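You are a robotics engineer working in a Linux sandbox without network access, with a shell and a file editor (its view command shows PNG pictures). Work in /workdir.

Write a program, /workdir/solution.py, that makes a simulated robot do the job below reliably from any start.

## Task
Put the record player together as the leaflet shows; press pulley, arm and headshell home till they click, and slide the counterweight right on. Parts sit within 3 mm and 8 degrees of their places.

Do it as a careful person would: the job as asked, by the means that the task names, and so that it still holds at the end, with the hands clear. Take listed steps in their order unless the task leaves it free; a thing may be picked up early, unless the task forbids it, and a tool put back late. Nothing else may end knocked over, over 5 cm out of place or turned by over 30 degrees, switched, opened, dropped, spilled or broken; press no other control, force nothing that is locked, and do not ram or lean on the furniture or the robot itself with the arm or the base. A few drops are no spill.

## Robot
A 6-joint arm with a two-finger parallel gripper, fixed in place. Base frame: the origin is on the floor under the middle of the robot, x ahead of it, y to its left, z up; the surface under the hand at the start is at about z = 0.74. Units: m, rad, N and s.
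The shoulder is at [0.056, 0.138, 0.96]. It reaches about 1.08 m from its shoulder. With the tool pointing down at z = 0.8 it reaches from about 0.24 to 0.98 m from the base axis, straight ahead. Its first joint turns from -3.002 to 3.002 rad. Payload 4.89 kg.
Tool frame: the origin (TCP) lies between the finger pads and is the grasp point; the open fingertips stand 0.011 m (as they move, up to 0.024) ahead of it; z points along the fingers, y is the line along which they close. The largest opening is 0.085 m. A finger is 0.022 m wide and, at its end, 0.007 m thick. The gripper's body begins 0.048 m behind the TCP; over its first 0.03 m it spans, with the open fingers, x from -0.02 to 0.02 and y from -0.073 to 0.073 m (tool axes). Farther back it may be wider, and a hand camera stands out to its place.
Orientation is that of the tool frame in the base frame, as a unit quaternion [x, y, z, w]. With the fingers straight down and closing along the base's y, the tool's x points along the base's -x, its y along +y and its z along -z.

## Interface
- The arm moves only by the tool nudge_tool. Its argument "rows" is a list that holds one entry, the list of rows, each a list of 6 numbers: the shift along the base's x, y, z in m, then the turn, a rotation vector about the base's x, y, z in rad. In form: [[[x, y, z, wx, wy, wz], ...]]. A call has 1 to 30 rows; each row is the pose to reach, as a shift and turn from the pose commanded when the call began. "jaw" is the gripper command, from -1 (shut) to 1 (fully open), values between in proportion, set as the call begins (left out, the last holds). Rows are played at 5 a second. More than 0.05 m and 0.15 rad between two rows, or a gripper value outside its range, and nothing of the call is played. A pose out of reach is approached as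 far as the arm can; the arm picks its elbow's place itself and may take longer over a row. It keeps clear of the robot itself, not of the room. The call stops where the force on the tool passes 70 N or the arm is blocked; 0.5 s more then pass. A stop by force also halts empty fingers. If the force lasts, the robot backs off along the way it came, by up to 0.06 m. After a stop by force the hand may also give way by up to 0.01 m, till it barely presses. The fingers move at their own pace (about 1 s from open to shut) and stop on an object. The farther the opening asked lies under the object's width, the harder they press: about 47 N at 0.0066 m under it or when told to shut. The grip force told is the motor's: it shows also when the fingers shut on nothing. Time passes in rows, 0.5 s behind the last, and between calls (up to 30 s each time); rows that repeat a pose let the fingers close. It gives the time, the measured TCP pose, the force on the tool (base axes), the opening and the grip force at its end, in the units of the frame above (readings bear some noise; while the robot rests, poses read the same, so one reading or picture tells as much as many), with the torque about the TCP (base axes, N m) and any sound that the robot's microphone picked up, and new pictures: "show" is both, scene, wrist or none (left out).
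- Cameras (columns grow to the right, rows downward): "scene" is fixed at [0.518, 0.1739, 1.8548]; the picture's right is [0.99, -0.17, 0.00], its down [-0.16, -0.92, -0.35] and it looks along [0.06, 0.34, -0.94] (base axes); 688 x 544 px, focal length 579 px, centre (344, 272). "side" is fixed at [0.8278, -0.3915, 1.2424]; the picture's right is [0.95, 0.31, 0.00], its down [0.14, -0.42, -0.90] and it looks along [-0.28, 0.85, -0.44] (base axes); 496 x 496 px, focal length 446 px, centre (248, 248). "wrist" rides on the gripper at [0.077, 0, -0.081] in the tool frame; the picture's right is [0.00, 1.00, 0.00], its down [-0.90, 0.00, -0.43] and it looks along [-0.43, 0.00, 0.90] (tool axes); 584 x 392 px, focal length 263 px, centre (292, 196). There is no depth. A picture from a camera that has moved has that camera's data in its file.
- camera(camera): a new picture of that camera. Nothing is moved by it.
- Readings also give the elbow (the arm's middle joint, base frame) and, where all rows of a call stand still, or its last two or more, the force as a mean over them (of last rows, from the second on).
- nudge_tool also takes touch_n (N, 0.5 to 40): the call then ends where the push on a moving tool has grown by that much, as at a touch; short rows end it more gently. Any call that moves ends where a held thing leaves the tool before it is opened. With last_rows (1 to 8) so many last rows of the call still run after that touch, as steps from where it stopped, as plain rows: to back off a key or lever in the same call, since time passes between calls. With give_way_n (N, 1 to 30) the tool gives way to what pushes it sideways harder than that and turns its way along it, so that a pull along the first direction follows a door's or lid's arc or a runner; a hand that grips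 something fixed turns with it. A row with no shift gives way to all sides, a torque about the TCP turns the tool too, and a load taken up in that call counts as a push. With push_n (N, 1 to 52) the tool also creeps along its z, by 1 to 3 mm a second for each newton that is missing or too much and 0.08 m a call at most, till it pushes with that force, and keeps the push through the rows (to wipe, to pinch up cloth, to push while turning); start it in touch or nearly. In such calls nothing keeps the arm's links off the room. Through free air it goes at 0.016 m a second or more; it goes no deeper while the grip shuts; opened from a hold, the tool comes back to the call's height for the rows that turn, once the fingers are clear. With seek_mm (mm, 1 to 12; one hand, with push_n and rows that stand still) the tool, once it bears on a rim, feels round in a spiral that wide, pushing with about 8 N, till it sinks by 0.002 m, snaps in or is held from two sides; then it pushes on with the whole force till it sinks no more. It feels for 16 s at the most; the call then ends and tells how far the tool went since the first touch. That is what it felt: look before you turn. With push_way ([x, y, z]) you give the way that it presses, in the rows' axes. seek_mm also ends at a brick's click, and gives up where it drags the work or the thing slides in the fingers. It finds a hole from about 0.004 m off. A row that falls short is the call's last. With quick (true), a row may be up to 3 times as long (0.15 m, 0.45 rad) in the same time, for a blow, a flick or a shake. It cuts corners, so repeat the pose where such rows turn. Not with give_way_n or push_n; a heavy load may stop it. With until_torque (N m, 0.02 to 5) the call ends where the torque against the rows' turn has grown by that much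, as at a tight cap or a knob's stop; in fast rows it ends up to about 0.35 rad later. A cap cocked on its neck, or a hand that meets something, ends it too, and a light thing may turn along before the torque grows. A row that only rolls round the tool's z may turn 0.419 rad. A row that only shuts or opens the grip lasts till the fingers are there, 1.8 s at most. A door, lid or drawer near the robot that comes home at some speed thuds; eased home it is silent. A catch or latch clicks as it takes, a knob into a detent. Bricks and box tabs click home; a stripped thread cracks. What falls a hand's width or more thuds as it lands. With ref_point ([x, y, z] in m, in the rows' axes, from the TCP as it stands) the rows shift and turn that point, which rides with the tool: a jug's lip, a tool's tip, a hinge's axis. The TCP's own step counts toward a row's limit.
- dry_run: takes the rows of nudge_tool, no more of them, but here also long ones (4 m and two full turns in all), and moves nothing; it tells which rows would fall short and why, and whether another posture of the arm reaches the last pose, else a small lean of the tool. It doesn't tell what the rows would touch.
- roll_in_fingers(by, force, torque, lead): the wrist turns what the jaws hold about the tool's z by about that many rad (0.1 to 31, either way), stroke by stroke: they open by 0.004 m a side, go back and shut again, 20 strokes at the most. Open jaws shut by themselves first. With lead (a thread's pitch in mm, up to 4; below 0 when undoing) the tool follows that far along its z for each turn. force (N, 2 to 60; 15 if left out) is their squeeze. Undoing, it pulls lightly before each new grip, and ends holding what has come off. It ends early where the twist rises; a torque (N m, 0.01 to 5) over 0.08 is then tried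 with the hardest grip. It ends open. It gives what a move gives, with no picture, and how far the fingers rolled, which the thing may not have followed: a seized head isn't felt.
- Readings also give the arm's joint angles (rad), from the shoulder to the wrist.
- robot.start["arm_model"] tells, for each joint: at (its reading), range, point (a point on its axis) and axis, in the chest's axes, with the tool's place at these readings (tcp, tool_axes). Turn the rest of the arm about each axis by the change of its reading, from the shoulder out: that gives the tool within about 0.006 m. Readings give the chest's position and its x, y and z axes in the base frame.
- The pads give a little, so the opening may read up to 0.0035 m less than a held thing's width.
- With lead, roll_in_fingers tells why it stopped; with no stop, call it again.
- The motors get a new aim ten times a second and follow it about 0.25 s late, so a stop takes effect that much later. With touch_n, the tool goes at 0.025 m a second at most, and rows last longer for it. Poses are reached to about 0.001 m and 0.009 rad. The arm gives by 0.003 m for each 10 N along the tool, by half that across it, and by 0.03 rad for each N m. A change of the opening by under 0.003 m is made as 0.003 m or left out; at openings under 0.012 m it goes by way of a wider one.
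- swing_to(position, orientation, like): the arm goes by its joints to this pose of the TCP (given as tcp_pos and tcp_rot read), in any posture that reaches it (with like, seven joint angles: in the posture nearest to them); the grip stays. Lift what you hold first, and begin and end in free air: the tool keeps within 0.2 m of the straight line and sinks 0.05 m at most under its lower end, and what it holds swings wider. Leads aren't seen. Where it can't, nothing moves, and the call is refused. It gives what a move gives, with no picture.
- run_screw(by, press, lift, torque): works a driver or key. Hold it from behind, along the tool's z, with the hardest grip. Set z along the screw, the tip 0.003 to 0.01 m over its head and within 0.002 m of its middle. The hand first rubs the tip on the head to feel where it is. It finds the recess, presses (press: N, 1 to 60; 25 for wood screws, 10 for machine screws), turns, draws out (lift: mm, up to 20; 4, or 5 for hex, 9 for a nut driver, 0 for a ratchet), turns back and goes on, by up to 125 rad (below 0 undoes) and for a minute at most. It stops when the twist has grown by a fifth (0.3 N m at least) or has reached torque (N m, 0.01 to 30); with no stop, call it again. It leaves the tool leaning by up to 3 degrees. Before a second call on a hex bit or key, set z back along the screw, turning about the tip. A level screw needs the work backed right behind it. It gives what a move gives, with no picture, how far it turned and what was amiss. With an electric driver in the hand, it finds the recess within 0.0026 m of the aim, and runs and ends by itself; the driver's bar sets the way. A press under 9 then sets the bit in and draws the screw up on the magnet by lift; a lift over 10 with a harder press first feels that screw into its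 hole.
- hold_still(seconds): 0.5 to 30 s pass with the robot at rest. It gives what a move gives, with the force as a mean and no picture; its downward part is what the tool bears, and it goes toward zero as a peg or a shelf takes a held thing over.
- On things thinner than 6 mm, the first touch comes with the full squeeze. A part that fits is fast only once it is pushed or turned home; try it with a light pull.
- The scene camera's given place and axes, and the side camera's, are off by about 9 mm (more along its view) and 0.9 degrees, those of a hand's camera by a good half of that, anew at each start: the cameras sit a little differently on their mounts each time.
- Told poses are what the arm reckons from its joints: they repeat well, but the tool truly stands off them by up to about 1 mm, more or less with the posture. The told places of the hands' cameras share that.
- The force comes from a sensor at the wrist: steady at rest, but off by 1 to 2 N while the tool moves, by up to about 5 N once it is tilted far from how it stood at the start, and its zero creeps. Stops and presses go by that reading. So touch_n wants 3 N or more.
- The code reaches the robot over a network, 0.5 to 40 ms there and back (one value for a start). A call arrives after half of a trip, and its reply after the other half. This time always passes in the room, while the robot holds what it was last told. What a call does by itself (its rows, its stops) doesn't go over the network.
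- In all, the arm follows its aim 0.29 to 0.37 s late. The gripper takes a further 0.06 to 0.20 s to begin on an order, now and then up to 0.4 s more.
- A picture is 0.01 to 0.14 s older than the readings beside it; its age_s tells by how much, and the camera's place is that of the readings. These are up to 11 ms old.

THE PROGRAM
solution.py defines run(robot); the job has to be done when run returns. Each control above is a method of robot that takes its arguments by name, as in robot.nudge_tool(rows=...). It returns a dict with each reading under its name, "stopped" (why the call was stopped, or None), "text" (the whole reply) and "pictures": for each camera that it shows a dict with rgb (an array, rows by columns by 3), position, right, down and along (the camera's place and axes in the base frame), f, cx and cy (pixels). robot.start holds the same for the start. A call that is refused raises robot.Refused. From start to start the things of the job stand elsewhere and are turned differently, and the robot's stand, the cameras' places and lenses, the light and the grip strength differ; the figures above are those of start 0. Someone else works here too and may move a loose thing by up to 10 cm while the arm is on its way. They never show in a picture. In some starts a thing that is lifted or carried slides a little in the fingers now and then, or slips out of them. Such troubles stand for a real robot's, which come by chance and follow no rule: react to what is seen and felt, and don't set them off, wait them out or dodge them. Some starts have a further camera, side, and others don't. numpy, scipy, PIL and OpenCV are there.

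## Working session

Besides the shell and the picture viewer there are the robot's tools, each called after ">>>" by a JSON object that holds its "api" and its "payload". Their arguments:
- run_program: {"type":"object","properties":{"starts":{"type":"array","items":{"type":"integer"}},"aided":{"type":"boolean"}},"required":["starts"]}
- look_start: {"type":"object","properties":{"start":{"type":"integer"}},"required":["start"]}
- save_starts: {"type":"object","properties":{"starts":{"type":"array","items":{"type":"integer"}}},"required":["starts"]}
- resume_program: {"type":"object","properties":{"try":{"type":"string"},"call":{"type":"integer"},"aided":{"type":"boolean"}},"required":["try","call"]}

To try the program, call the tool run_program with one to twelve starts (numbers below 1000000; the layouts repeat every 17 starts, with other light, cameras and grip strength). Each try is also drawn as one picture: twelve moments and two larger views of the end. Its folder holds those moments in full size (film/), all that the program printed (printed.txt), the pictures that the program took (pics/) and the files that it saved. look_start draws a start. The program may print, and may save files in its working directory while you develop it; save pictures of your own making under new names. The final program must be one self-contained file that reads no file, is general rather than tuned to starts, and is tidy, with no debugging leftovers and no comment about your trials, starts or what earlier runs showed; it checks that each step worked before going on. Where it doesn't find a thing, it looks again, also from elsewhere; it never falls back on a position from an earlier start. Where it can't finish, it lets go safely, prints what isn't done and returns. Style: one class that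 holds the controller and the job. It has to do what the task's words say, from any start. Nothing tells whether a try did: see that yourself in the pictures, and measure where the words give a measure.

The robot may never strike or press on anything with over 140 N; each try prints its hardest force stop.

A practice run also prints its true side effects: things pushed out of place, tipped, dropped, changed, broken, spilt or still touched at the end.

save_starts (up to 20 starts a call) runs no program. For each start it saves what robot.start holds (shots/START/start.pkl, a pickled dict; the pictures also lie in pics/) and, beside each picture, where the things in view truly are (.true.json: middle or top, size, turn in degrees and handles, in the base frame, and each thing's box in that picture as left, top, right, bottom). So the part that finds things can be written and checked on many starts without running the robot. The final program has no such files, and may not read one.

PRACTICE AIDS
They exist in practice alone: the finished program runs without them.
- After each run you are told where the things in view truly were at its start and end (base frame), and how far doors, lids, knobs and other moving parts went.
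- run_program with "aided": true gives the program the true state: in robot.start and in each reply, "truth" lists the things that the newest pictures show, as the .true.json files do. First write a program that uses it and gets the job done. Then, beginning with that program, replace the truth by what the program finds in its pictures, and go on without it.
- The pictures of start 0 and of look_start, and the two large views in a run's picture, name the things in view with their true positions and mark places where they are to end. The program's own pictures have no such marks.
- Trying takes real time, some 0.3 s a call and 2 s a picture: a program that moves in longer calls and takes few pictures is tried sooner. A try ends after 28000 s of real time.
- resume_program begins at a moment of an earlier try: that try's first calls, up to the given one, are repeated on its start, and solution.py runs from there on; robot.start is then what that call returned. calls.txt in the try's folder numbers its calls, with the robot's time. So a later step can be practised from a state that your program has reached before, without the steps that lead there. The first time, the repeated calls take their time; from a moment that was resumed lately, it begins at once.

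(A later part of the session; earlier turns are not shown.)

```bash
cd /workdir; cat src/10_init.py src/40_plan.py
```

```text
    """The controller and the job."""

    def __init__(self, robot):
        self.robot = robot
        self.shoulder = np.add(robot.start["chest position"], robot.start["arm_model"]["point"][0])
        self.models = {name: self.build_model(name) for name in SOLIDS}
        self.hands, self.grip_lists, self.chance = {}, {}, np.random.default_rng(0)
        # The camera: its correction on the hand and the table's tint in its pictures.
        self.mount, self.calibrated, self.grey = np.eye(4), False, np.zeros(3)
        # The scene: the table, the things on it, and those that need another look.
        self.table, self.table_top, self.bare = TABLE, None, None
        self.poses, self.doubted = {}, set()
        # The job: parts that are home, that were taken to their seats, that fell and that clicked.
        self.done, self.brought, self.dropped, self.clicked = [], set(), set(), set()
        # Each part's tries left and presses so far; the part that is being pushed in; tool poses that failed.
        self.tries, self.presses = dict.fromkeys(SEATS, 18), dict.fromkeys(SEATS, 0)
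        self.fitting, self.shunned = None, []
        # The hand: what it holds, how wide that is, the tool pose in that part's frame, and the last readings.
        self.held = self.held_width = self.grip = None
        self.tool = self.width = self.force = None
        self.note(robot.start)
    # ------------------------------------------------------------------ reach and room

    def joints(self, tools):
        """The six joint angles for tool poses, with NaN where the arm cannot or should not go."""
        axis = tools[..., :3, 2]
        x, y, z = np.moveaxis(tools[..., :3, 3] - 0.242 * axis - self.shoulder, -1, 0)
        with np.errstate(invalid="ignore"):
            pan = np.arctan2(y, x) - np.arcsin(0.134 / np.hypot(x, y))
            out, side = np.stack([np.cos(pan), np.sin(pan), 0 * pan], -1), np.stack([-np.sin(pan), np.cos(pan), 0 * pan], -1)
            pitch = np.arctan2(-(axis * out).sum(-1), -axis[..., 2])
            far, high = np.sqrt(x * x + y * y - 0.134 ** 2) - 0.1 * np.cos(pitch), z + 0.1 * np.sin(pitch)
            elbow = np.arccos((far ** 2 + high ** 2 - 0.425 ** 2 - 0.392 ** 2) / (2 * 0.425 * 0.392))
            lift = np.arctan2(far, high) - np.arctan2(0.392 * np.sin(elbow), 0.425 + 0.392 * np.cos(elbow))
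            roll = np.arctan2((tools[..., :3, 0] * side).sum(-1), (tools[..., :3, 1] * side).sum(-1))
            angles = np.stack([pan, lift, elbow, pitch, np.arccos((axis * side).sum(-1)), roll], -1)
            inner = np.interp(np.arctan2(y, x) / DEG, (-60, -40, 40, 60, 100), (0.37, 0.29, 0.29, 0.39, 0.45))
            fine = (elbow > 0.22) & (far > 0.19) & (np.hypot(x, y) > inner) & (abs(roll) < 2.98) & (abs(pan) < 2.5)
        return np.where(fine[..., None], angles, np.nan)

    @staticmethod
    def tool_turn(angles):
        pan, _, _, pitch, yaw, roll = angles
        return turn(pan * Z) @ turn(pitch * Y) @ turn((90 * DEG - yaw) * X) @ DOWN @ turn(roll * Z)

    def within_reach(self, tool):
        """The tool pose, rolled or moved toward or away from the robot as little as is needed to reach it."""
        out = unit((tool[:3, 3] - self.shoulder) * [1, 1, 0])
        moves = np.array([shift(out * step * sign) for step in np.arange(0, 0.3, 0.005) for sign in (-1, 1)])
        tools = (moves[:, None] @ np.array([tool @ turn(roll * Z) for roll in (0, 0.1, -0.1, 0.2, -0.2)])).reshape(-1, 4, 4)
        return tools[np.isfinite(self.joints(tools)[:, 0]).argmax()]

    @staticmethod
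    def fingertip(width):
        """How far the fingertips stand ahead of the tool's origin at this opening."""
        return np.sqrt(0.0575 ** 2 - (width / 2 - 0.0057) ** 2) - 0.033

    def hand(self, width):
        """Boxes, in the tool frame, round the fingers at this opening, the gripper's body and the camera."""
        half, tip = width / 2 / MM, self.fingertip(width) / MM
        finger = [((-11, 11), (half, half + 7.5), (tip - 37, tip)), ((-11, 11), (half, half + 15), (tip - 45, tip - 21)),
                  ((-14, 14), (half, half + 25), (tip - 52, tip - 36)), ((-14, 14), (half, half + 33), (tip - 64, tip - 43)),
                  ((-21, 21), (0, max(half + 33, 63)), (-80, -47)), ((-21, 21), (0, 73), (-105, -60))]
        boxes = finger + [(xs, (-ys[1], -ys[0]), zs) for xs, ys, zs in finger]
        boxes += [((-50, 42), (-42, 42), (-150, -76)), ((42, 112), (-28, 28), (-130, -66))]
        return [block(*box, "black") for box in boxes]

    def hand_points(self, width):
        """Points on the hand at this opening; they lie closest on the fingertips' edges."""
        key = round(width, 4)
        if key not in self.hands:
            boxes = self.hand(width)
            edges = np.vstack([self.box_edges(box)[:, :3] for box in boxes if box.high[2] > 0.008])
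            self.hands[key] = np.vstack([edges[edges[:, 2] > 0], *(self.surface(box, 5 * MM if box.high[2] > 0 else 16 * MM) for box in boxes)])
        return self.hands[key]

    def distance(self, name, pose, points):
        """Each point's distance from the part; it is negative inside."""
        result = np.full(points.shape[:-1], np.inf)
        for solid in SOLIDS[name]:
            local = apply(inv(pose @ solid.frame), points)
            beyond = np.maximum(solid.low - local, local - solid.high)
            if solid.radius:
                beyond = np.stack([np.hypot(local[..., 0], local[..., 1]) - solid.radius, beyond[..., 2]], -1)
            apart = np.linalg.norm(np.maximum(beyond, 0), axis=-1) + np.minimum(beyond.max(-1), 0)
            result = np.minimum(result, np.maximum(apart, self.window_depth(local)) if name in SPOKED else apart)
        return result

    def room(self, points, skip=(), limit=0.03):
        """Each point's distance from the table and from all known things, counted up to the limit."""
        result = np.minimum(points[..., 2] - self.table, limit)
        low, high = points.reshape(-1, 3).min(0, initial=9), points.reshape(-1, 3).max(0, initial=-9)
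        for name, pose in self.poses.items():
            model = self.models[name]
            middle = apply(pose, model.middle)
            if name not in skip and np.linalg.norm(np.maximum(0, np.maximum(low - middle, middle - high))) < model.size / 2 + limit:
                local = apply(inv(pose), points)
                near = ((local > model.skin.min(0) - limit) & (local < model.skin.max(0) + limit)).all(-1)
                result[near] = np.minimum(result[near], self.distance(name, pose, points[near]))
        return result

    def clearance(self, tools, points, skip=(), limit=0.03):
        """For each tool pose, the least room round points of the tool frame and round the wrist."""
        world = np.einsum("nij,pj->npi", tools[:, :3, :3], points) + tools[:, None, :3, 3]
        pan, _, _, pitch = np.nan_to_num(self.joints(tools)).T[:4]
        wrist = tools[:, :3, 3] - 0.242 * tools[:, :3, 2]
        knuckle = wrist - 0.1 * np.c_[np.cos(pan) * np.cos(pitch), np.sin(pan) * np.cos(pitch), -np.sin(pitch)]
        links = np.stack([wrist + 0.06 * tools[:, :3, 2], wrist, knuckle, knuckle - 0.13 * np.c_[-np.sin(pan), np.cos(pan), 0 * pan]], 1)
        return np.minimum(self.room(world, skip, limit).min(1), self.room(links, skip, limit + 0.07).min(1) - 0.07)

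    # ------------------------------------------------------------------ grips

    def grips(self, name):
        """All ways to hold the part: the tool pose in the part's frame, the width held, the depth of the bite and a cost."""
        if name not in self.grip_lists:
            grips = []
            for line in HANDLES[name]:
                along = np.linspace(-line.length / 2, line.length / 2, 25)
                tip = self.fingertip(line.width)
                for slant, aside, past in itertools.product(line.slants, np.arange(-12, 13, 3) * MM, np.arange(-4, 17, 1.5) * MM):
                    tool = turn(slant * DEG * Y) @ DOWN @ shift(aside, 0, past - tip)
                    local = apply(inv(tool), along[:, None] * Z)
                    hold = np.clip(np.minimum(PAD - abs(local[:, 0]), tip - local[:, 2]) / (3 * MM), 0, 1)
                    share = hold.mean() * line.length / min(line.length, 0.014)
                    if share > 0.15:
                        bite = (tip - local[hold > 0, 2]).max()
                        for spin in line.spins:
                            frame = line.frame @ turn(spin * DEG * Z)
                            lever = np.linalg.norm(frame[:3, 3] - self.models[name].middle * (name != "arm"))
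                            cost = line.cost + 1.2 * max(0, 1 - share) + 20 * abs(aside) + 8 * abs(past - 0.006) + 6 * lever
                            pivot_hidden = name == "arm" and line.width < THIN and inv(frame @ tool)[0, 3] < 0
                            cost += 1.5 * max(0, 1 - bite / 0.006) ** 2 + 1.5 * pivot_hidden
                            grips.append((frame @ tool, line.width, bite, cost))
            self.grip_lists[name] = [np.array(column) for column in zip(*grips)]
        return self.grip_lists[name]

    def alikes(self, name, pose):
        """The poses that differ from this one only by the part's symmetry."""
        if name in ROUND:
            level = np.cross(Z, pose[:3, 2])
            if np.linalg.norm(level) > 0.02:
                pose = aligned(pose, Y, level) if pose[:3, 1] @ level > 0 else aligned(pose, Y, -level)
        count = 24 if name in ROUND else 4 if name in SPOKED else 1
        return np.array([pose @ turn(2 * np.pi * index / count * Z) for index in range(count)])

    def effort(self, tools, widths):
        """A cost for the arm's posture; it is infinite out of reach, at a steep slant or in the table."""
        angles = self.joints(tools)
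        slant = np.arccos(np.clip(-tools[..., 2, 2], -1, 1))
        lowest = tools[..., 2, 3] + tools[..., 2, 2] * self.fingertip(widths) - PAD * abs(tools[..., 2, 0])
        cost = 0.9 * slant + 0.5 * slant ** 2 + 0.08 * abs(angles[..., 5]) + 2 * np.maximum(0, 0.45 - angles[..., 2])
        cost += np.maximum(0, abs(angles[..., 5]) - 2.6)
        for failed in self.shunned:
            apart = (tools - failed)[..., :3, :] / [0.4, 0.4, 0.4, 0.015]
            cost += 1.2 * np.exp(-np.square(apart).sum((-1, -2)))
        return np.where((abs(angles[..., 5]) < 2.92) & (slant < 62 * DEG) & (lowest > self.table + 0.8 * MM), cost, np.inf)

    def stances(self, name, pose, among=True):
        """The poses alike to this one and the effort of each grip on each; it is infinite where the fingertips have no room."""
        grips, widths = self.grips(name)[:2]
        poses = self.alikes(name, pose)
        efforts = np.full((len(grips), len(poses)), np.inf)
        for width in np.unique(widths):
            chosen, tips = (widths == width) & among, self.hand_points(width + 4 * MM)
            tools = poses @ grips[chosen, None]
            effort = self.effort(tools, width)
            room = self.clearance(tools[effort < np.inf], tips[tips[:, 2] > 0][::5], (name,), 0.002)
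            effort[effort < np.inf] += np.where(room > 0.8 * MM, 0, np.inf)
            efforts[chosen] = effort
        return SimpleNamespace(poses=poses, efforts=efforts, least=efforts.min(1))

    def stance(self, name, stances, index):
        """The best of the stances for the grip of this index, judged by the whole hand: its cost, the pose and the opening."""
        grip, width = (column[index] for column in self.grips(name)[:2])
        order = np.argsort(stances.efforts[index])[:np.isfinite(stances.efforts[index]).sum()]
        poses, efforts = stances.poses[order], stances.efforts[index, order]
        shut = self.clearance(poses @ grip, self.hand_points(width), (name,), 0.008)
        best = np.inf, None, None
        for gap in (0.008, 0.005, 0.003, 0.002):
            points, viable = self.hand_points(width + 2 * gap), shut > 0.8 * MM
            if viable.any() and self.distance(name, np.eye(4), apply(grip, points)).min() > 1.2 * MM:
                free = np.minimum(shut[viable], self.clearance(poses[viable] @ grip, points, (name,), 0.008))
                costs = np.where(free > 0.8 * MM, efforts[viable] + 0.6 * np.exp(-free / 0.002) + 0.0012 / gap - 0.15, np.inf)
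                if costs.min() < best[0]:
                    best = costs.min(), poses[viable][costs.argmin()], width + 2 * gap
            if best[0] < efforts[0] + 0.1:
                break
        stances.least[index] = best[0]
        return best

    def carry_plan(self, name, start, goal, patience=200):
        """The best grip with which the part can be both taken and left in these stances, if there is one."""
        grips, widths, bites, costs = self.grips(name)
        bounds = costs + start.least + goal.least
        best = SimpleNamespace(cost=np.inf)
        for index in np.argsort(bounds)[:patience]:
            if bounds[index] >= best.cost - 0.03:
                break
            first, take, opening = self.stance(name, start, index)
            if costs[index] + first + goal.least[index] < best.cost:
                second, leave, release = self.stance(name, goal, index)
                if costs[index] + first + second < best.cost:
                    best = SimpleNamespace(cost=costs[index] + first + second, grip=grips[index], width=widths[index],
                                           bite=bites[index], take=take, opening=opening, leave=leave, release=release)
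        return best if np.isfinite(best.cost) else None

    def free_spots(self, name):
        """Bare places on the table, handy to the arm, at which the part can be put down."""
        spots = []
        for radius, azimuth in itertools.product(np.arange(0.4, 0.8, 0.03), np.arange(-70, 110, 4) * DEG):
            spot = np.array([self.shoulder[0] + radius * np.cos(azimuth), self.shoulder[1] + radius * np.sin(azimuth), self.table])
            column, row = ((spot[:2] - np.array(WORKSPACE)[:, 0]) / 0.01).round().astype(int)
            if 0 <= row < self.bare.shape[0] and 0 <= column < self.bare.shape[1]:
                others = [np.linalg.norm(apply(pose, self.models[other].skin)[:, :2] - spot[:2], axis=1).min()
                          for other, pose in self.poses.items() if other != name]
                spots.append((min(self.bare[row, column], 0.14, *others) - 0.2 * abs(radius - 0.58), spot))
        chosen = []
        for _, spot in sorted(spots, key=lambda entry: -entry[0]):
            if len(chosen) < 3 and all(np.linalg.norm(spot - other) > 0.1 for other in chosen):
                chosen.append(spot)
        return chosen

    def stopovers(self, name):
        """Groups of poses in which the part can be left to be taken anew, the more useful ones first."""
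        if name == "arm":
            yield [shift(SEATS[name].short * Z) @ self.seat_pose(name) @ turn(yaw * DEG * Z) for yaw in range(30, 301, 30)], True
        leans, now = [turn(lean * DEG) for lean in STOPOVERS.get(name, (0 * Y,))], self.poses[name]
        if min(angle_between(lean[2, :3], alike[2, :3]) for lean in leans for alike in self.alikes(name, now)) > 15 * DEG:
            leans.append(shift(-now[:3, 3]) @ now)
        for spot, lean in itertools.product(self.free_spots(name), leans):
            yaws = (0,) if name in ROUND and lean[2, 2] == 1 else np.arange(8) * 45 * DEG
            poses = [shift(spot) @ turn((heading(spot - self.shoulder) + yaw) * Z) @ lean @ shift(-self.models[name].middle) for yaw in yaws]
            poses = [self.rested(name, pose) for pose in poses]
            yield [pose for pose in poses if self.room(apply(pose, self.models[name].skin) + 0.02 * Z, (name,)).min() > 0.019], False

    def releases(self, name, pose):
        """Poses from which the part settles into this one when let go, with a cost; the later ones need less turning over."""
        centre = shift(self.models[name].middle)
        up = max((alike[2, :3] for alike in self.alikes(name, self.poses[name])), key=lambda up: up @ pose[2, :3])
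        yield pose, 0
        yield shift(4 * MM * Z) @ pose, 0.2
        if 50 * DEG < angle_between(up, pose[2, :3]) < 130 * DEG:
            leaning = twisted(pose @ centre, np.r_[0, 0, 0, 30 * DEG * unit(np.cross(pose[:3, :3] @ up, Z))]) @ inv(centre)
            for drop in (4 * MM, 12 * MM):
                yield shift(drop * Z) @ self.rested(name, leaning), 0.8 + 40 * drop

    def next_move(self, name):
        """How to carry the part to its seat, or to a place from where that is easier; and whether to its seat."""
        start = self.stances(name, self.poses[name])
        goal = self.stances(name, shift(-SEATS[name].short * self.way_in(name)) @ self.seat_pose(name))
        direct = self.carry_plan(name, start, goal)
        best = (direct.cost, direct, True) if direct else (np.inf, None, False)
        for tried, (poses, in_seat) in enumerate(self.stopovers(name)):
            if best[0] < 3.4 + 0.25 * tried or start.least.min() == np.inf:
                break
            for pose in poses:
                for release, cost in [(pose, 0)] if in_seat else self.releases(name, pose):
                    there = self.carry_plan(name, start, self.stances(name, release, start.least < np.inf), 60)
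                    if there:
                        onward = self.carry_plan(name, self.stances(name, pose, goal.least < np.inf), goal, 30)
                        easier, harder = sorted([cost + there.cost, onward.cost if onward else 9 + 0.3 * tried])
                        best = min(best, (0.3 + harder + 0.2 * easier, there, in_seat), key=lambda entry: entry[0])
                        break
        return best[1:]

    def seat_pose(self, name):
        return self.poses[SEATS[name].on] @ SEATS[name].pose

    def way_in(self, name):
        return self.poses[SEATS[name].on][:3, :3] @ SEATS[name].way
```

```bash
cd /workdir; cat src/50_move.py
```

```text
    # ------------------------------------------------------------------ moving

    def note(self, reply):
        self.tool = shift(reply["tcp_pos"]) @ turn(Rotation.from_quat(reply["tcp_rot"]).as_rotvec())
        self.width, self.force = reply["grip_width"], np.array(reply["force"])
        if self.fitting and re.search("heard:.*(snap|click)", reply["text"]):
            self.clicked.add(self.fitting)
        return reply

    def nudge(self, rows, **options):
        """One call of the arm; it also notices when the held part is gone."""
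        try:
            reply = self.note(self.robot.nudge_tool(rows=[np.asarray(rows, float).tolist()], **options))
            if self.held and reply["stopped"] and "touch_n" not in options:
                self.note(self.robot.hold_still(seconds=1.0))
        except self.robot.Refused as refusal:
            raise Setback(f"a move was refused: {refusal}") from refusal
        if self.held and self.width < self.held_width - 4 * MM:
            name, self.held = self.held, None
            self.poses[name] = self.rested(name, self.tool @ inv(self.grip))
            self.dropped.add(name)
            raise Setback(f"the {name} slipped out of the fingers")
        return reply

    def follow(self, tools, step=0.04, **options):
        """Takes the tool along straight lines through the poses; returns why it stopped early, if it did."""
        rows, last = [], self.tool
        for tool in tools:
            twist = twist_between(last, tool)
            count = int(max(np.linalg.norm(twist[:3]) / step, np.linalg.norm(twist[3:]) / 0.12)) + 1
            rows += [twisted(last, twist * (index + 1) / count) for index in range(count)]
            last = tool
        for first in range(0, len(rows), 22):
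            batch = rows[first:first + 22]
            reply = self.nudge([twist_between(self.tool, row) for row in batch], **options)
            if reply["stopped"]:
                return reply["stopped"]
            if not options and np.linalg.norm(self.tool[:3, 3] - batch[-1][:3, 3]) > 0.008:
                return "it fell short"
        return None

    def move(self, *tools):
        """A move through free air, ending at rest; it is gentler with something in the hand."""
        why = self.follow([*tools, tools[-1]], 0.013 if self.held in ROLLING else 0.025 if self.held else 0.04)
        if why:
            raise Setback(f"a move was stopped: {why}")

    def carried_points(self):
        points = self.hand_points(round(self.width / 0.005) * 0.005)
        return np.vstack([points, apply(inv(self.grip), self.models[self.held].skin)]) if self.held else points

    def travel(self, goal):
        """Up, round the robot clear of everything, and down to the goal; a held part is kept low."""
        ends = np.array([self.within_reach(self.tool), goal])
        angles, offsets = self.joints(ends), ends[:, :3, 3] - self.shoulder
        if not np.isfinite(angles[1, 0]):
            raise Setback("the place is out of reach")
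        angles[0] = np.where(np.isfinite(angles[0]), angles[0], angles[1])
        radii, azimuths = np.hypot(*offsets.T[:2]), heading(offsets.T)
        count = int(max(np.linalg.norm(np.diff(offsets, axis=0)) / 0.035, abs(np.diff(angles[:, [0, 3, 4, 5]], axis=0)).max() / 0.1)) + 2
        level = []
        for share in np.linspace(0, 1, count):
            mix = np.array([1 - share, share])
            level.append(shift(self.shoulder * [1, 1, 0] + mix @ radii * np.array([np.cos(mix @ azimuths), np.sin(mix @ azimuths), 0]))
                         @ self.tool_turn(mix @ angles))
        heights = np.full(count, ends[:, 2, 3].min() if self.held else ends[:, 2, 3].max())
        while True:
            path = np.array([self.within_reach(shift(height * Z) @ tool) for height, tool in zip(heights, level)])
            tight = (self.clearance(path, self.carried_points(), (self.held,)) < 0.014) & (heights < 1.2)
            if not tight.any():
                break
            heights += 0.01 * (np.convolve(tight, np.ones(3))[1:-1] > 0)
            heights = np.minimum(np.maximum.accumulate(heights), np.maximum.accumulate(heights[::-1])[::-1])
        self.move(path[0], *path, path[-1], goal)

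    def set_jaws(self, width, rows=1):
        self.nudge(np.zeros((rows, 6)), jaw=float(np.clip(2 * width / OPEN - 1, -1, 1)))

    def creep(self, tool, force, step=2 * MM):
        """Moves slowly toward the pose until the tool bears on something; returns how far short it is."""
        way = unit(tool[:3, 3] - self.tool[:3, 3])
        self.follow([tool], step, touch_n=force)
        return (tool[:3, 3] - self.tool[:3, 3]) @ way

    def push(self, way, force, rows=8, **options):
        self.nudge(np.zeros((rows, 6)), push_n=force, push_way=way.tolist(), **options)

    def ease_off(self, way):
        """Takes the strain out of the arm after a push."""
        for _ in range(3):
            if -self.force @ way < 4:
                break
            self.nudge([np.r_[way * (self.force @ way) * 0.28 * MM, 0, 0, 0]] * 2)

    # ------------------------------------------------------------------ looking

    def picture(self):
        shot = self.robot.camera(camera="wrist")["pictures"]["wrist"]
        axes = Rotation.from_matrix(np.column_stack([shot["right"], shot["down"], shot["along"]]))
        view = SimpleNamespace(told=shift(shot["position"]) @ turn(axes.as_rotvec()), slack=np.zeros(3), tool=self.tool,
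                               focal=shot["f"], centre=np.array([shot["cx"], shot["cy"]]) - 0.5,
                               image=cv2.GaussianBlur(np.float32(shot["rgb"]), (0, 0), 0.6))
        view.free = self.uncovered(view, self.hand(self.width)[:-2], 5 if self.calibrated else 31)
        return view

    def uncovered(self, view, boxes, margin):
        """The pixels that lie clear of the picture's border and of these boxes of the hand."""
        covered = np.ones(view.image.shape[:2], np.uint8)
        covered[2:-2, 2:-2] = 0
        for box in boxes:
            pixels = self.project(view, apply(view.tool, corners(box))).clip(-3000, 3000)
            cv2.fillConvexPoly(covered, cv2.convexHull(np.int32(np.rint(pixels))), 1)
        return cv2.dilate(covered, np.ones((margin, margin))) == 0

    def in_free_air(self, tool, room):
        """The tool pose, raised until there is this much room round the hand and what it holds."""
        for _ in range(30):
            tool = self.within_reach(tool)
            if self.clearance(tool[None], self.carried_points(), (self.held,), 0.04)[0] > room:
                break
            tool = shift(0.01 * Z) @ tool
        return tool

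    def viewpoint(self, target, distance, yaw=0.0, slant=0.0, aside=(0, 0)):
        """A tool pose from which the camera sees the target; the yaw counts from facing outward."""
        frame = turn((heading(target - self.shoulder) + yaw) * Z)
        tool = frame @ turn(-slant * Y) @ DOWN
        tool[:3, 3] = target + apply(frame, [*aside, 0]) - apply(tool, LENS + distance * GAZE)
        return self.in_free_air(tool, 0.03)

    def look_as_held(self, tool, target, asides):
        """Pictures of the target with the hand turned as in the pose, so that the arm's small errors cancel."""
        level = shift(target - tool[:3, 3]) @ tool
        return self.look_from([self.in_free_air(level @ shift(-0.03, aside, -0.075), 0.016) for aside in asides])

    def look_from(self, tools):
        views = []
        for tool in tools:
            self.travel(tool)
            views.append(self.picture())
        return views

    def survey(self, lap):
        """Pictures of the whole table in two arcs; each further lap looks from other places."""
        tools = []
        for radius, height, slant, step, sign in ((0.5, 1.15, 0.2, 32, -1), (0.76, 1.11, 0, 23, 1)):
            for azimuth in np.arange(-52 + 0.4 * (lap % 2) * step, 92, step)[::sign] * DEG:
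                frame = shift(self.shoulder * [1, 1, 0]) @ turn(azimuth * Z)
                lower = 0.1 * min(lap, 1) * (radius < 0.6)
                tools.append(self.within_reach(frame @ shift(radius + lower, 0, height - 1.5 * lower) @ turn(slant * Y) @ DOWN))
        return self.look_from(tools)

    def inspect(self, name, rough):
        """Looks closely at the part from two or three sides; returns its best fit there, the likeness and the views."""
        model = self.models[name]
        place, distance = apply(rough, model.middle), np.clip(0.14 + 0.6 * model.size, 0.165, 0.3)
        tools = [self.viewpoint(place, distance, aside=aside * distance) for aside in np.array([(0.15, 0.42), (0.15, -0.42), (-0.1, 0)])]
        tools[:2] = sorted(tools[:2], key=lambda tool: np.linalg.norm(twist_between(self.tool, tool)[:3]))
        views = self.look_from(tools[:2])
        pose, likeness = self.match(name, [rough], views, 0.006)
        if likeness < SURE[name]:
            views += self.look_from(tools[2:])
            pose, likeness = self.match(name, self.guesses(name, place) + [pose], views, 0.02)
            if name == "arm":
                pose, likeness = self.match(name, self.spanning(place, views) + [pose], views, 0.003)
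        if name == "arm":
            pose, likeness = self.rolled(pose, views)
        elif name == "pulley" and likeness > 0.4:
            pose, likeness = self.tell_ends_apart(pose, views)
        elif name in SEATS and 0.25 < likeness < SURE[name]:
            pose, likeness = self.wiggle(name, pose, likeness, views)
        return *self.settled(name, pose, likeness, views), views

    def tell_ends_apart(self, pose, views):
        """Finds at which end the pulley's bore is, if need be by looking along it; returns the fit and its likeness."""
        middle = self.models["pulley"].middle
        if abs(pose[2, 2]) < 0.5:
            place = apply(pose, middle)
            yaw = (heading(pose[:3, 2]) - heading(place - self.shoulder) + np.pi / 2) % np.pi - np.pi / 2
            for side in (yaw, yaw - np.sign(yaw) * np.pi):
                views += self.look_from([self.viewpoint(place, 0.17, np.clip(side, -2.6, 2.6), 0.3)])
                pose = self.match("pulley", [pose], views, 0.003)[0]
                if abs(self.bore_down(pose, views)) > 0.3:
                    break
        if self.bore_down(pose, views) < 0:
            pose = pose @ shift(middle) @ turn(np.pi * Y) @ shift(-middle)
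        return self.match("pulley", [pose], views, 0.0015)

    def search(self, name, views, places):
        """Fits the part at its homes and at these scored places in distant views; returns poses and likenesses, the likeliest first."""
        found = []
        for pose, score in [(pose, 1.3) for pose in self.homes(name)] + places:
            near = self.best_views(name, pose, views, 5 if name == "leaflet" else 3)
            if near:
                for reach in (0.08, 0.03, 0.012) if name == "leaflet" else (0.02,):
                    pose, likeness = self.match(name, self.guesses(name, apply(pose, self.models[name].middle)), near, reach)
                if likeness > (0.2 if name == "arm" else 0.3):
                    found.append((likeness + 0.5 * score, pose, likeness))
                if likeness > 0.7 and score > 1:
                    break
        return [entry[1:] for entry in sorted(found, key=lambda entry: -entry[0])]

    def spot(self, name, views, least):
        """Notes the most likely pose of the part in distant views, if its likeness is at least this; returns whether it is."""
        for pose, likeness in self.search(name, views, self.proposals(name, views))[:1]:
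            if likeness > least:
                self.poses[name] = pose
        return name in self.poses

    def find(self, name):
        """Makes sure where the part is by a close look, searching ever wider if it is not where it was."""
        self.set_jaws(OPEN)
        last = self.poses.get(name)
        if last is not None:
            if self.confirm(name, last):
                return
            place = apply(last, self.models[name].middle)
            views = self.look_from([self.viewpoint(place, 0.3, aside=0.08 * np.array(aside)) for aside in ((1, 1), (1, -1), (-1, -1), (-1, 1))])
            if self.comb(name, views, 4):
                return
        if not any(self.comb(name, self.survey(lap), 8) for lap in range(2)):
            raise Impasse(f"the {name} is not to be seen")

    def comb(self, name, views, most):
        """Seeks the part in distant views, on the table and on the plinth, and has a close look at what turns up."""
        places = [] if name in SPOKED or name not in SEATS else self.strays(name, views)
        for rise in (0, 0.045, 0.087) if name in self.brought or name in self.dropped else (0,):
            places += self.proposals(name, views, rise)
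        tried = []
        for rough, _ in self.search(name, views, places):
            middle = apply(rough, self.models[name].middle)
            if len(tried) < most and all(np.linalg.norm((middle - other)[:2]) > 0.015 for other in tried):
                tried.append(middle)
                if self.confirm(name, rough):
                    return True
        return False

    def confirm(self, name, rough):
        """Looks closely at this place and notes the part if it is there; returns whether it is."""
        pose, likeness, views = self.inspect(name, rough)
        if likeness < BELIEVED * SURE[name] or self.is_another(name, pose):
            return False
        self.place_base(name, pose)
        self.review_neighbours(name, views)
        if name in self.brought and np.hypot(*self.misfit(name, pose)[:2]) < 0.015:
            self.see_base(name, [pose] * len(views), views)
        return True

    def is_another(self, name, pose):
        """Whether a fit has merely fallen on some other loose part."""
        middle = apply(pose, self.models[name].middle)[None]
        return any(self.distance(other, self.poses[other], middle)[0] < 0 for other in SEATS
                   if other in self.poses and other not in (name, *SPOKED, *self.doubted, *self.brought))

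    def review_neighbours(self, name, views):
        """Measures anew the loose things round the part; those that are no longer there come into doubt."""
        points = apply(self.poses[name], self.models[name].skin)
        for other, pose in self.poses.items():
            if other not in (name, "plinth", "leaflet", "stand", *self.done) and self.distance(other, pose, points).min() < 0.04:
                pose = self.refine(other, pose, views, [0.0007, 0.0007, 0.0002, 0.001, 0.001, 0.004], (3, 2, 1.5, 1.5))
                if self.agreement(other, pose, views) > 0.25:
                    self.poses[other] = pose
                else:
                    self.doubted.add(other)

    def take_stock(self):
        """Surveys the table, sets the camera right on the plinth, and notes where everything lies."""
        for lap in range(3):
            views, self.poses = self.survey(lap), {}
            self.balance(views)
            self.map_table(views)
            if self.spot("plinth", views, 0.4) and self.spot("leaflet", views, 0.4) and self.set_camera():
                break
        else:
            raise Impasse("the plinth or the leaflet is not to be seen")
        self.spot("leaflet", views, 0.4)
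        names = ("tray", "platter", "mat", "hub", "idler", "weight", "arm", "counterweight", "headshell", "pulley")
        for name in [name for name in names if not self.spot(name, views, 0.62)]:
            if not self.comb(name, views, 6):
                self.doubted.add(name)
        if all(name in self.poses for name in SPOKED):
            first, second = (self.poses[name][:3, 3] * [1, 1, 0] for name in SPOKED)
            if abs(np.linalg.norm(second - first) - 0.216) < 0.01:
                self.poses["stand"] = shift((first + second) / 2 + self.table * Z) @ turn(heading(second - first) * Z)

    def set_camera(self):
        """Calibrates the camera on the plinth, seen from all round; returns whether that worked."""
        rough, self.mount = self.poses["plinth"], np.eye(4)
        views = self.look_from([self.viewpoint(rough[:3, 3] + 0.05 * Z, *view) for view in (
            (0.27, 0, -0.2), (0.25, 1.4, 0.1), (0.22, 2.6, -0.1), (0.22, 0, 0.3), (0.2, -1.4, 0), (0.25, -2.6, 0.2))])
        rough = max((self.sighting(rough @ turn(yaw * Z), view) for yaw in (0, np.pi) for view in views[:2]), key=lambda entry: entry[1])[0]
        plinth = self.calibrate(rough, [self.sighting(rough, view)[0] for view in views], views)
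        self.calibrated = sum(self.agreement("plinth", plinth, [view]) > 0.5 for view in views) >= 5
        if self.calibrated:
            self.poses["plinth"], self.table = plinth, plinth[2, 3]
        else:
            self.mount = np.eye(4)
        return self.calibrated

    def sighting(self, rough, view):
        """Where the plinth seems to be in one view of a camera that is not yet set right, and how well that fits."""
        shifts, ranked = np.mgrid[-40:41:1.6, -40:41:1.6, 0:1].reshape(3, -1).T * MM, []
        for rise, yaw in itertools.product(np.arange(-20, 21, 4) * MM, np.arange(-2, 3) * 1.2 * DEG):
            guess = shift(rise * Z) @ rough @ turn(yaw * Z)
            scores = self.likeness("plinth", guess, [view], shifts)
            ranked.append((scores.max(), shift(shifts[scores.argmax()]) @ guess))
        fits = [self.refine("plinth", guess, [view], [0.01, 0.01, 0.01, 0.015, 0.015, 0.03], (5, 4, 3, 2, 1.5))
                for _, guess in sorted(ranked, key=lambda entry: -entry[0])[:4]]
        return max(((pose, self.agreement("plinth", pose, [view])) for pose in fits), key=lambda entry: entry[1])
```

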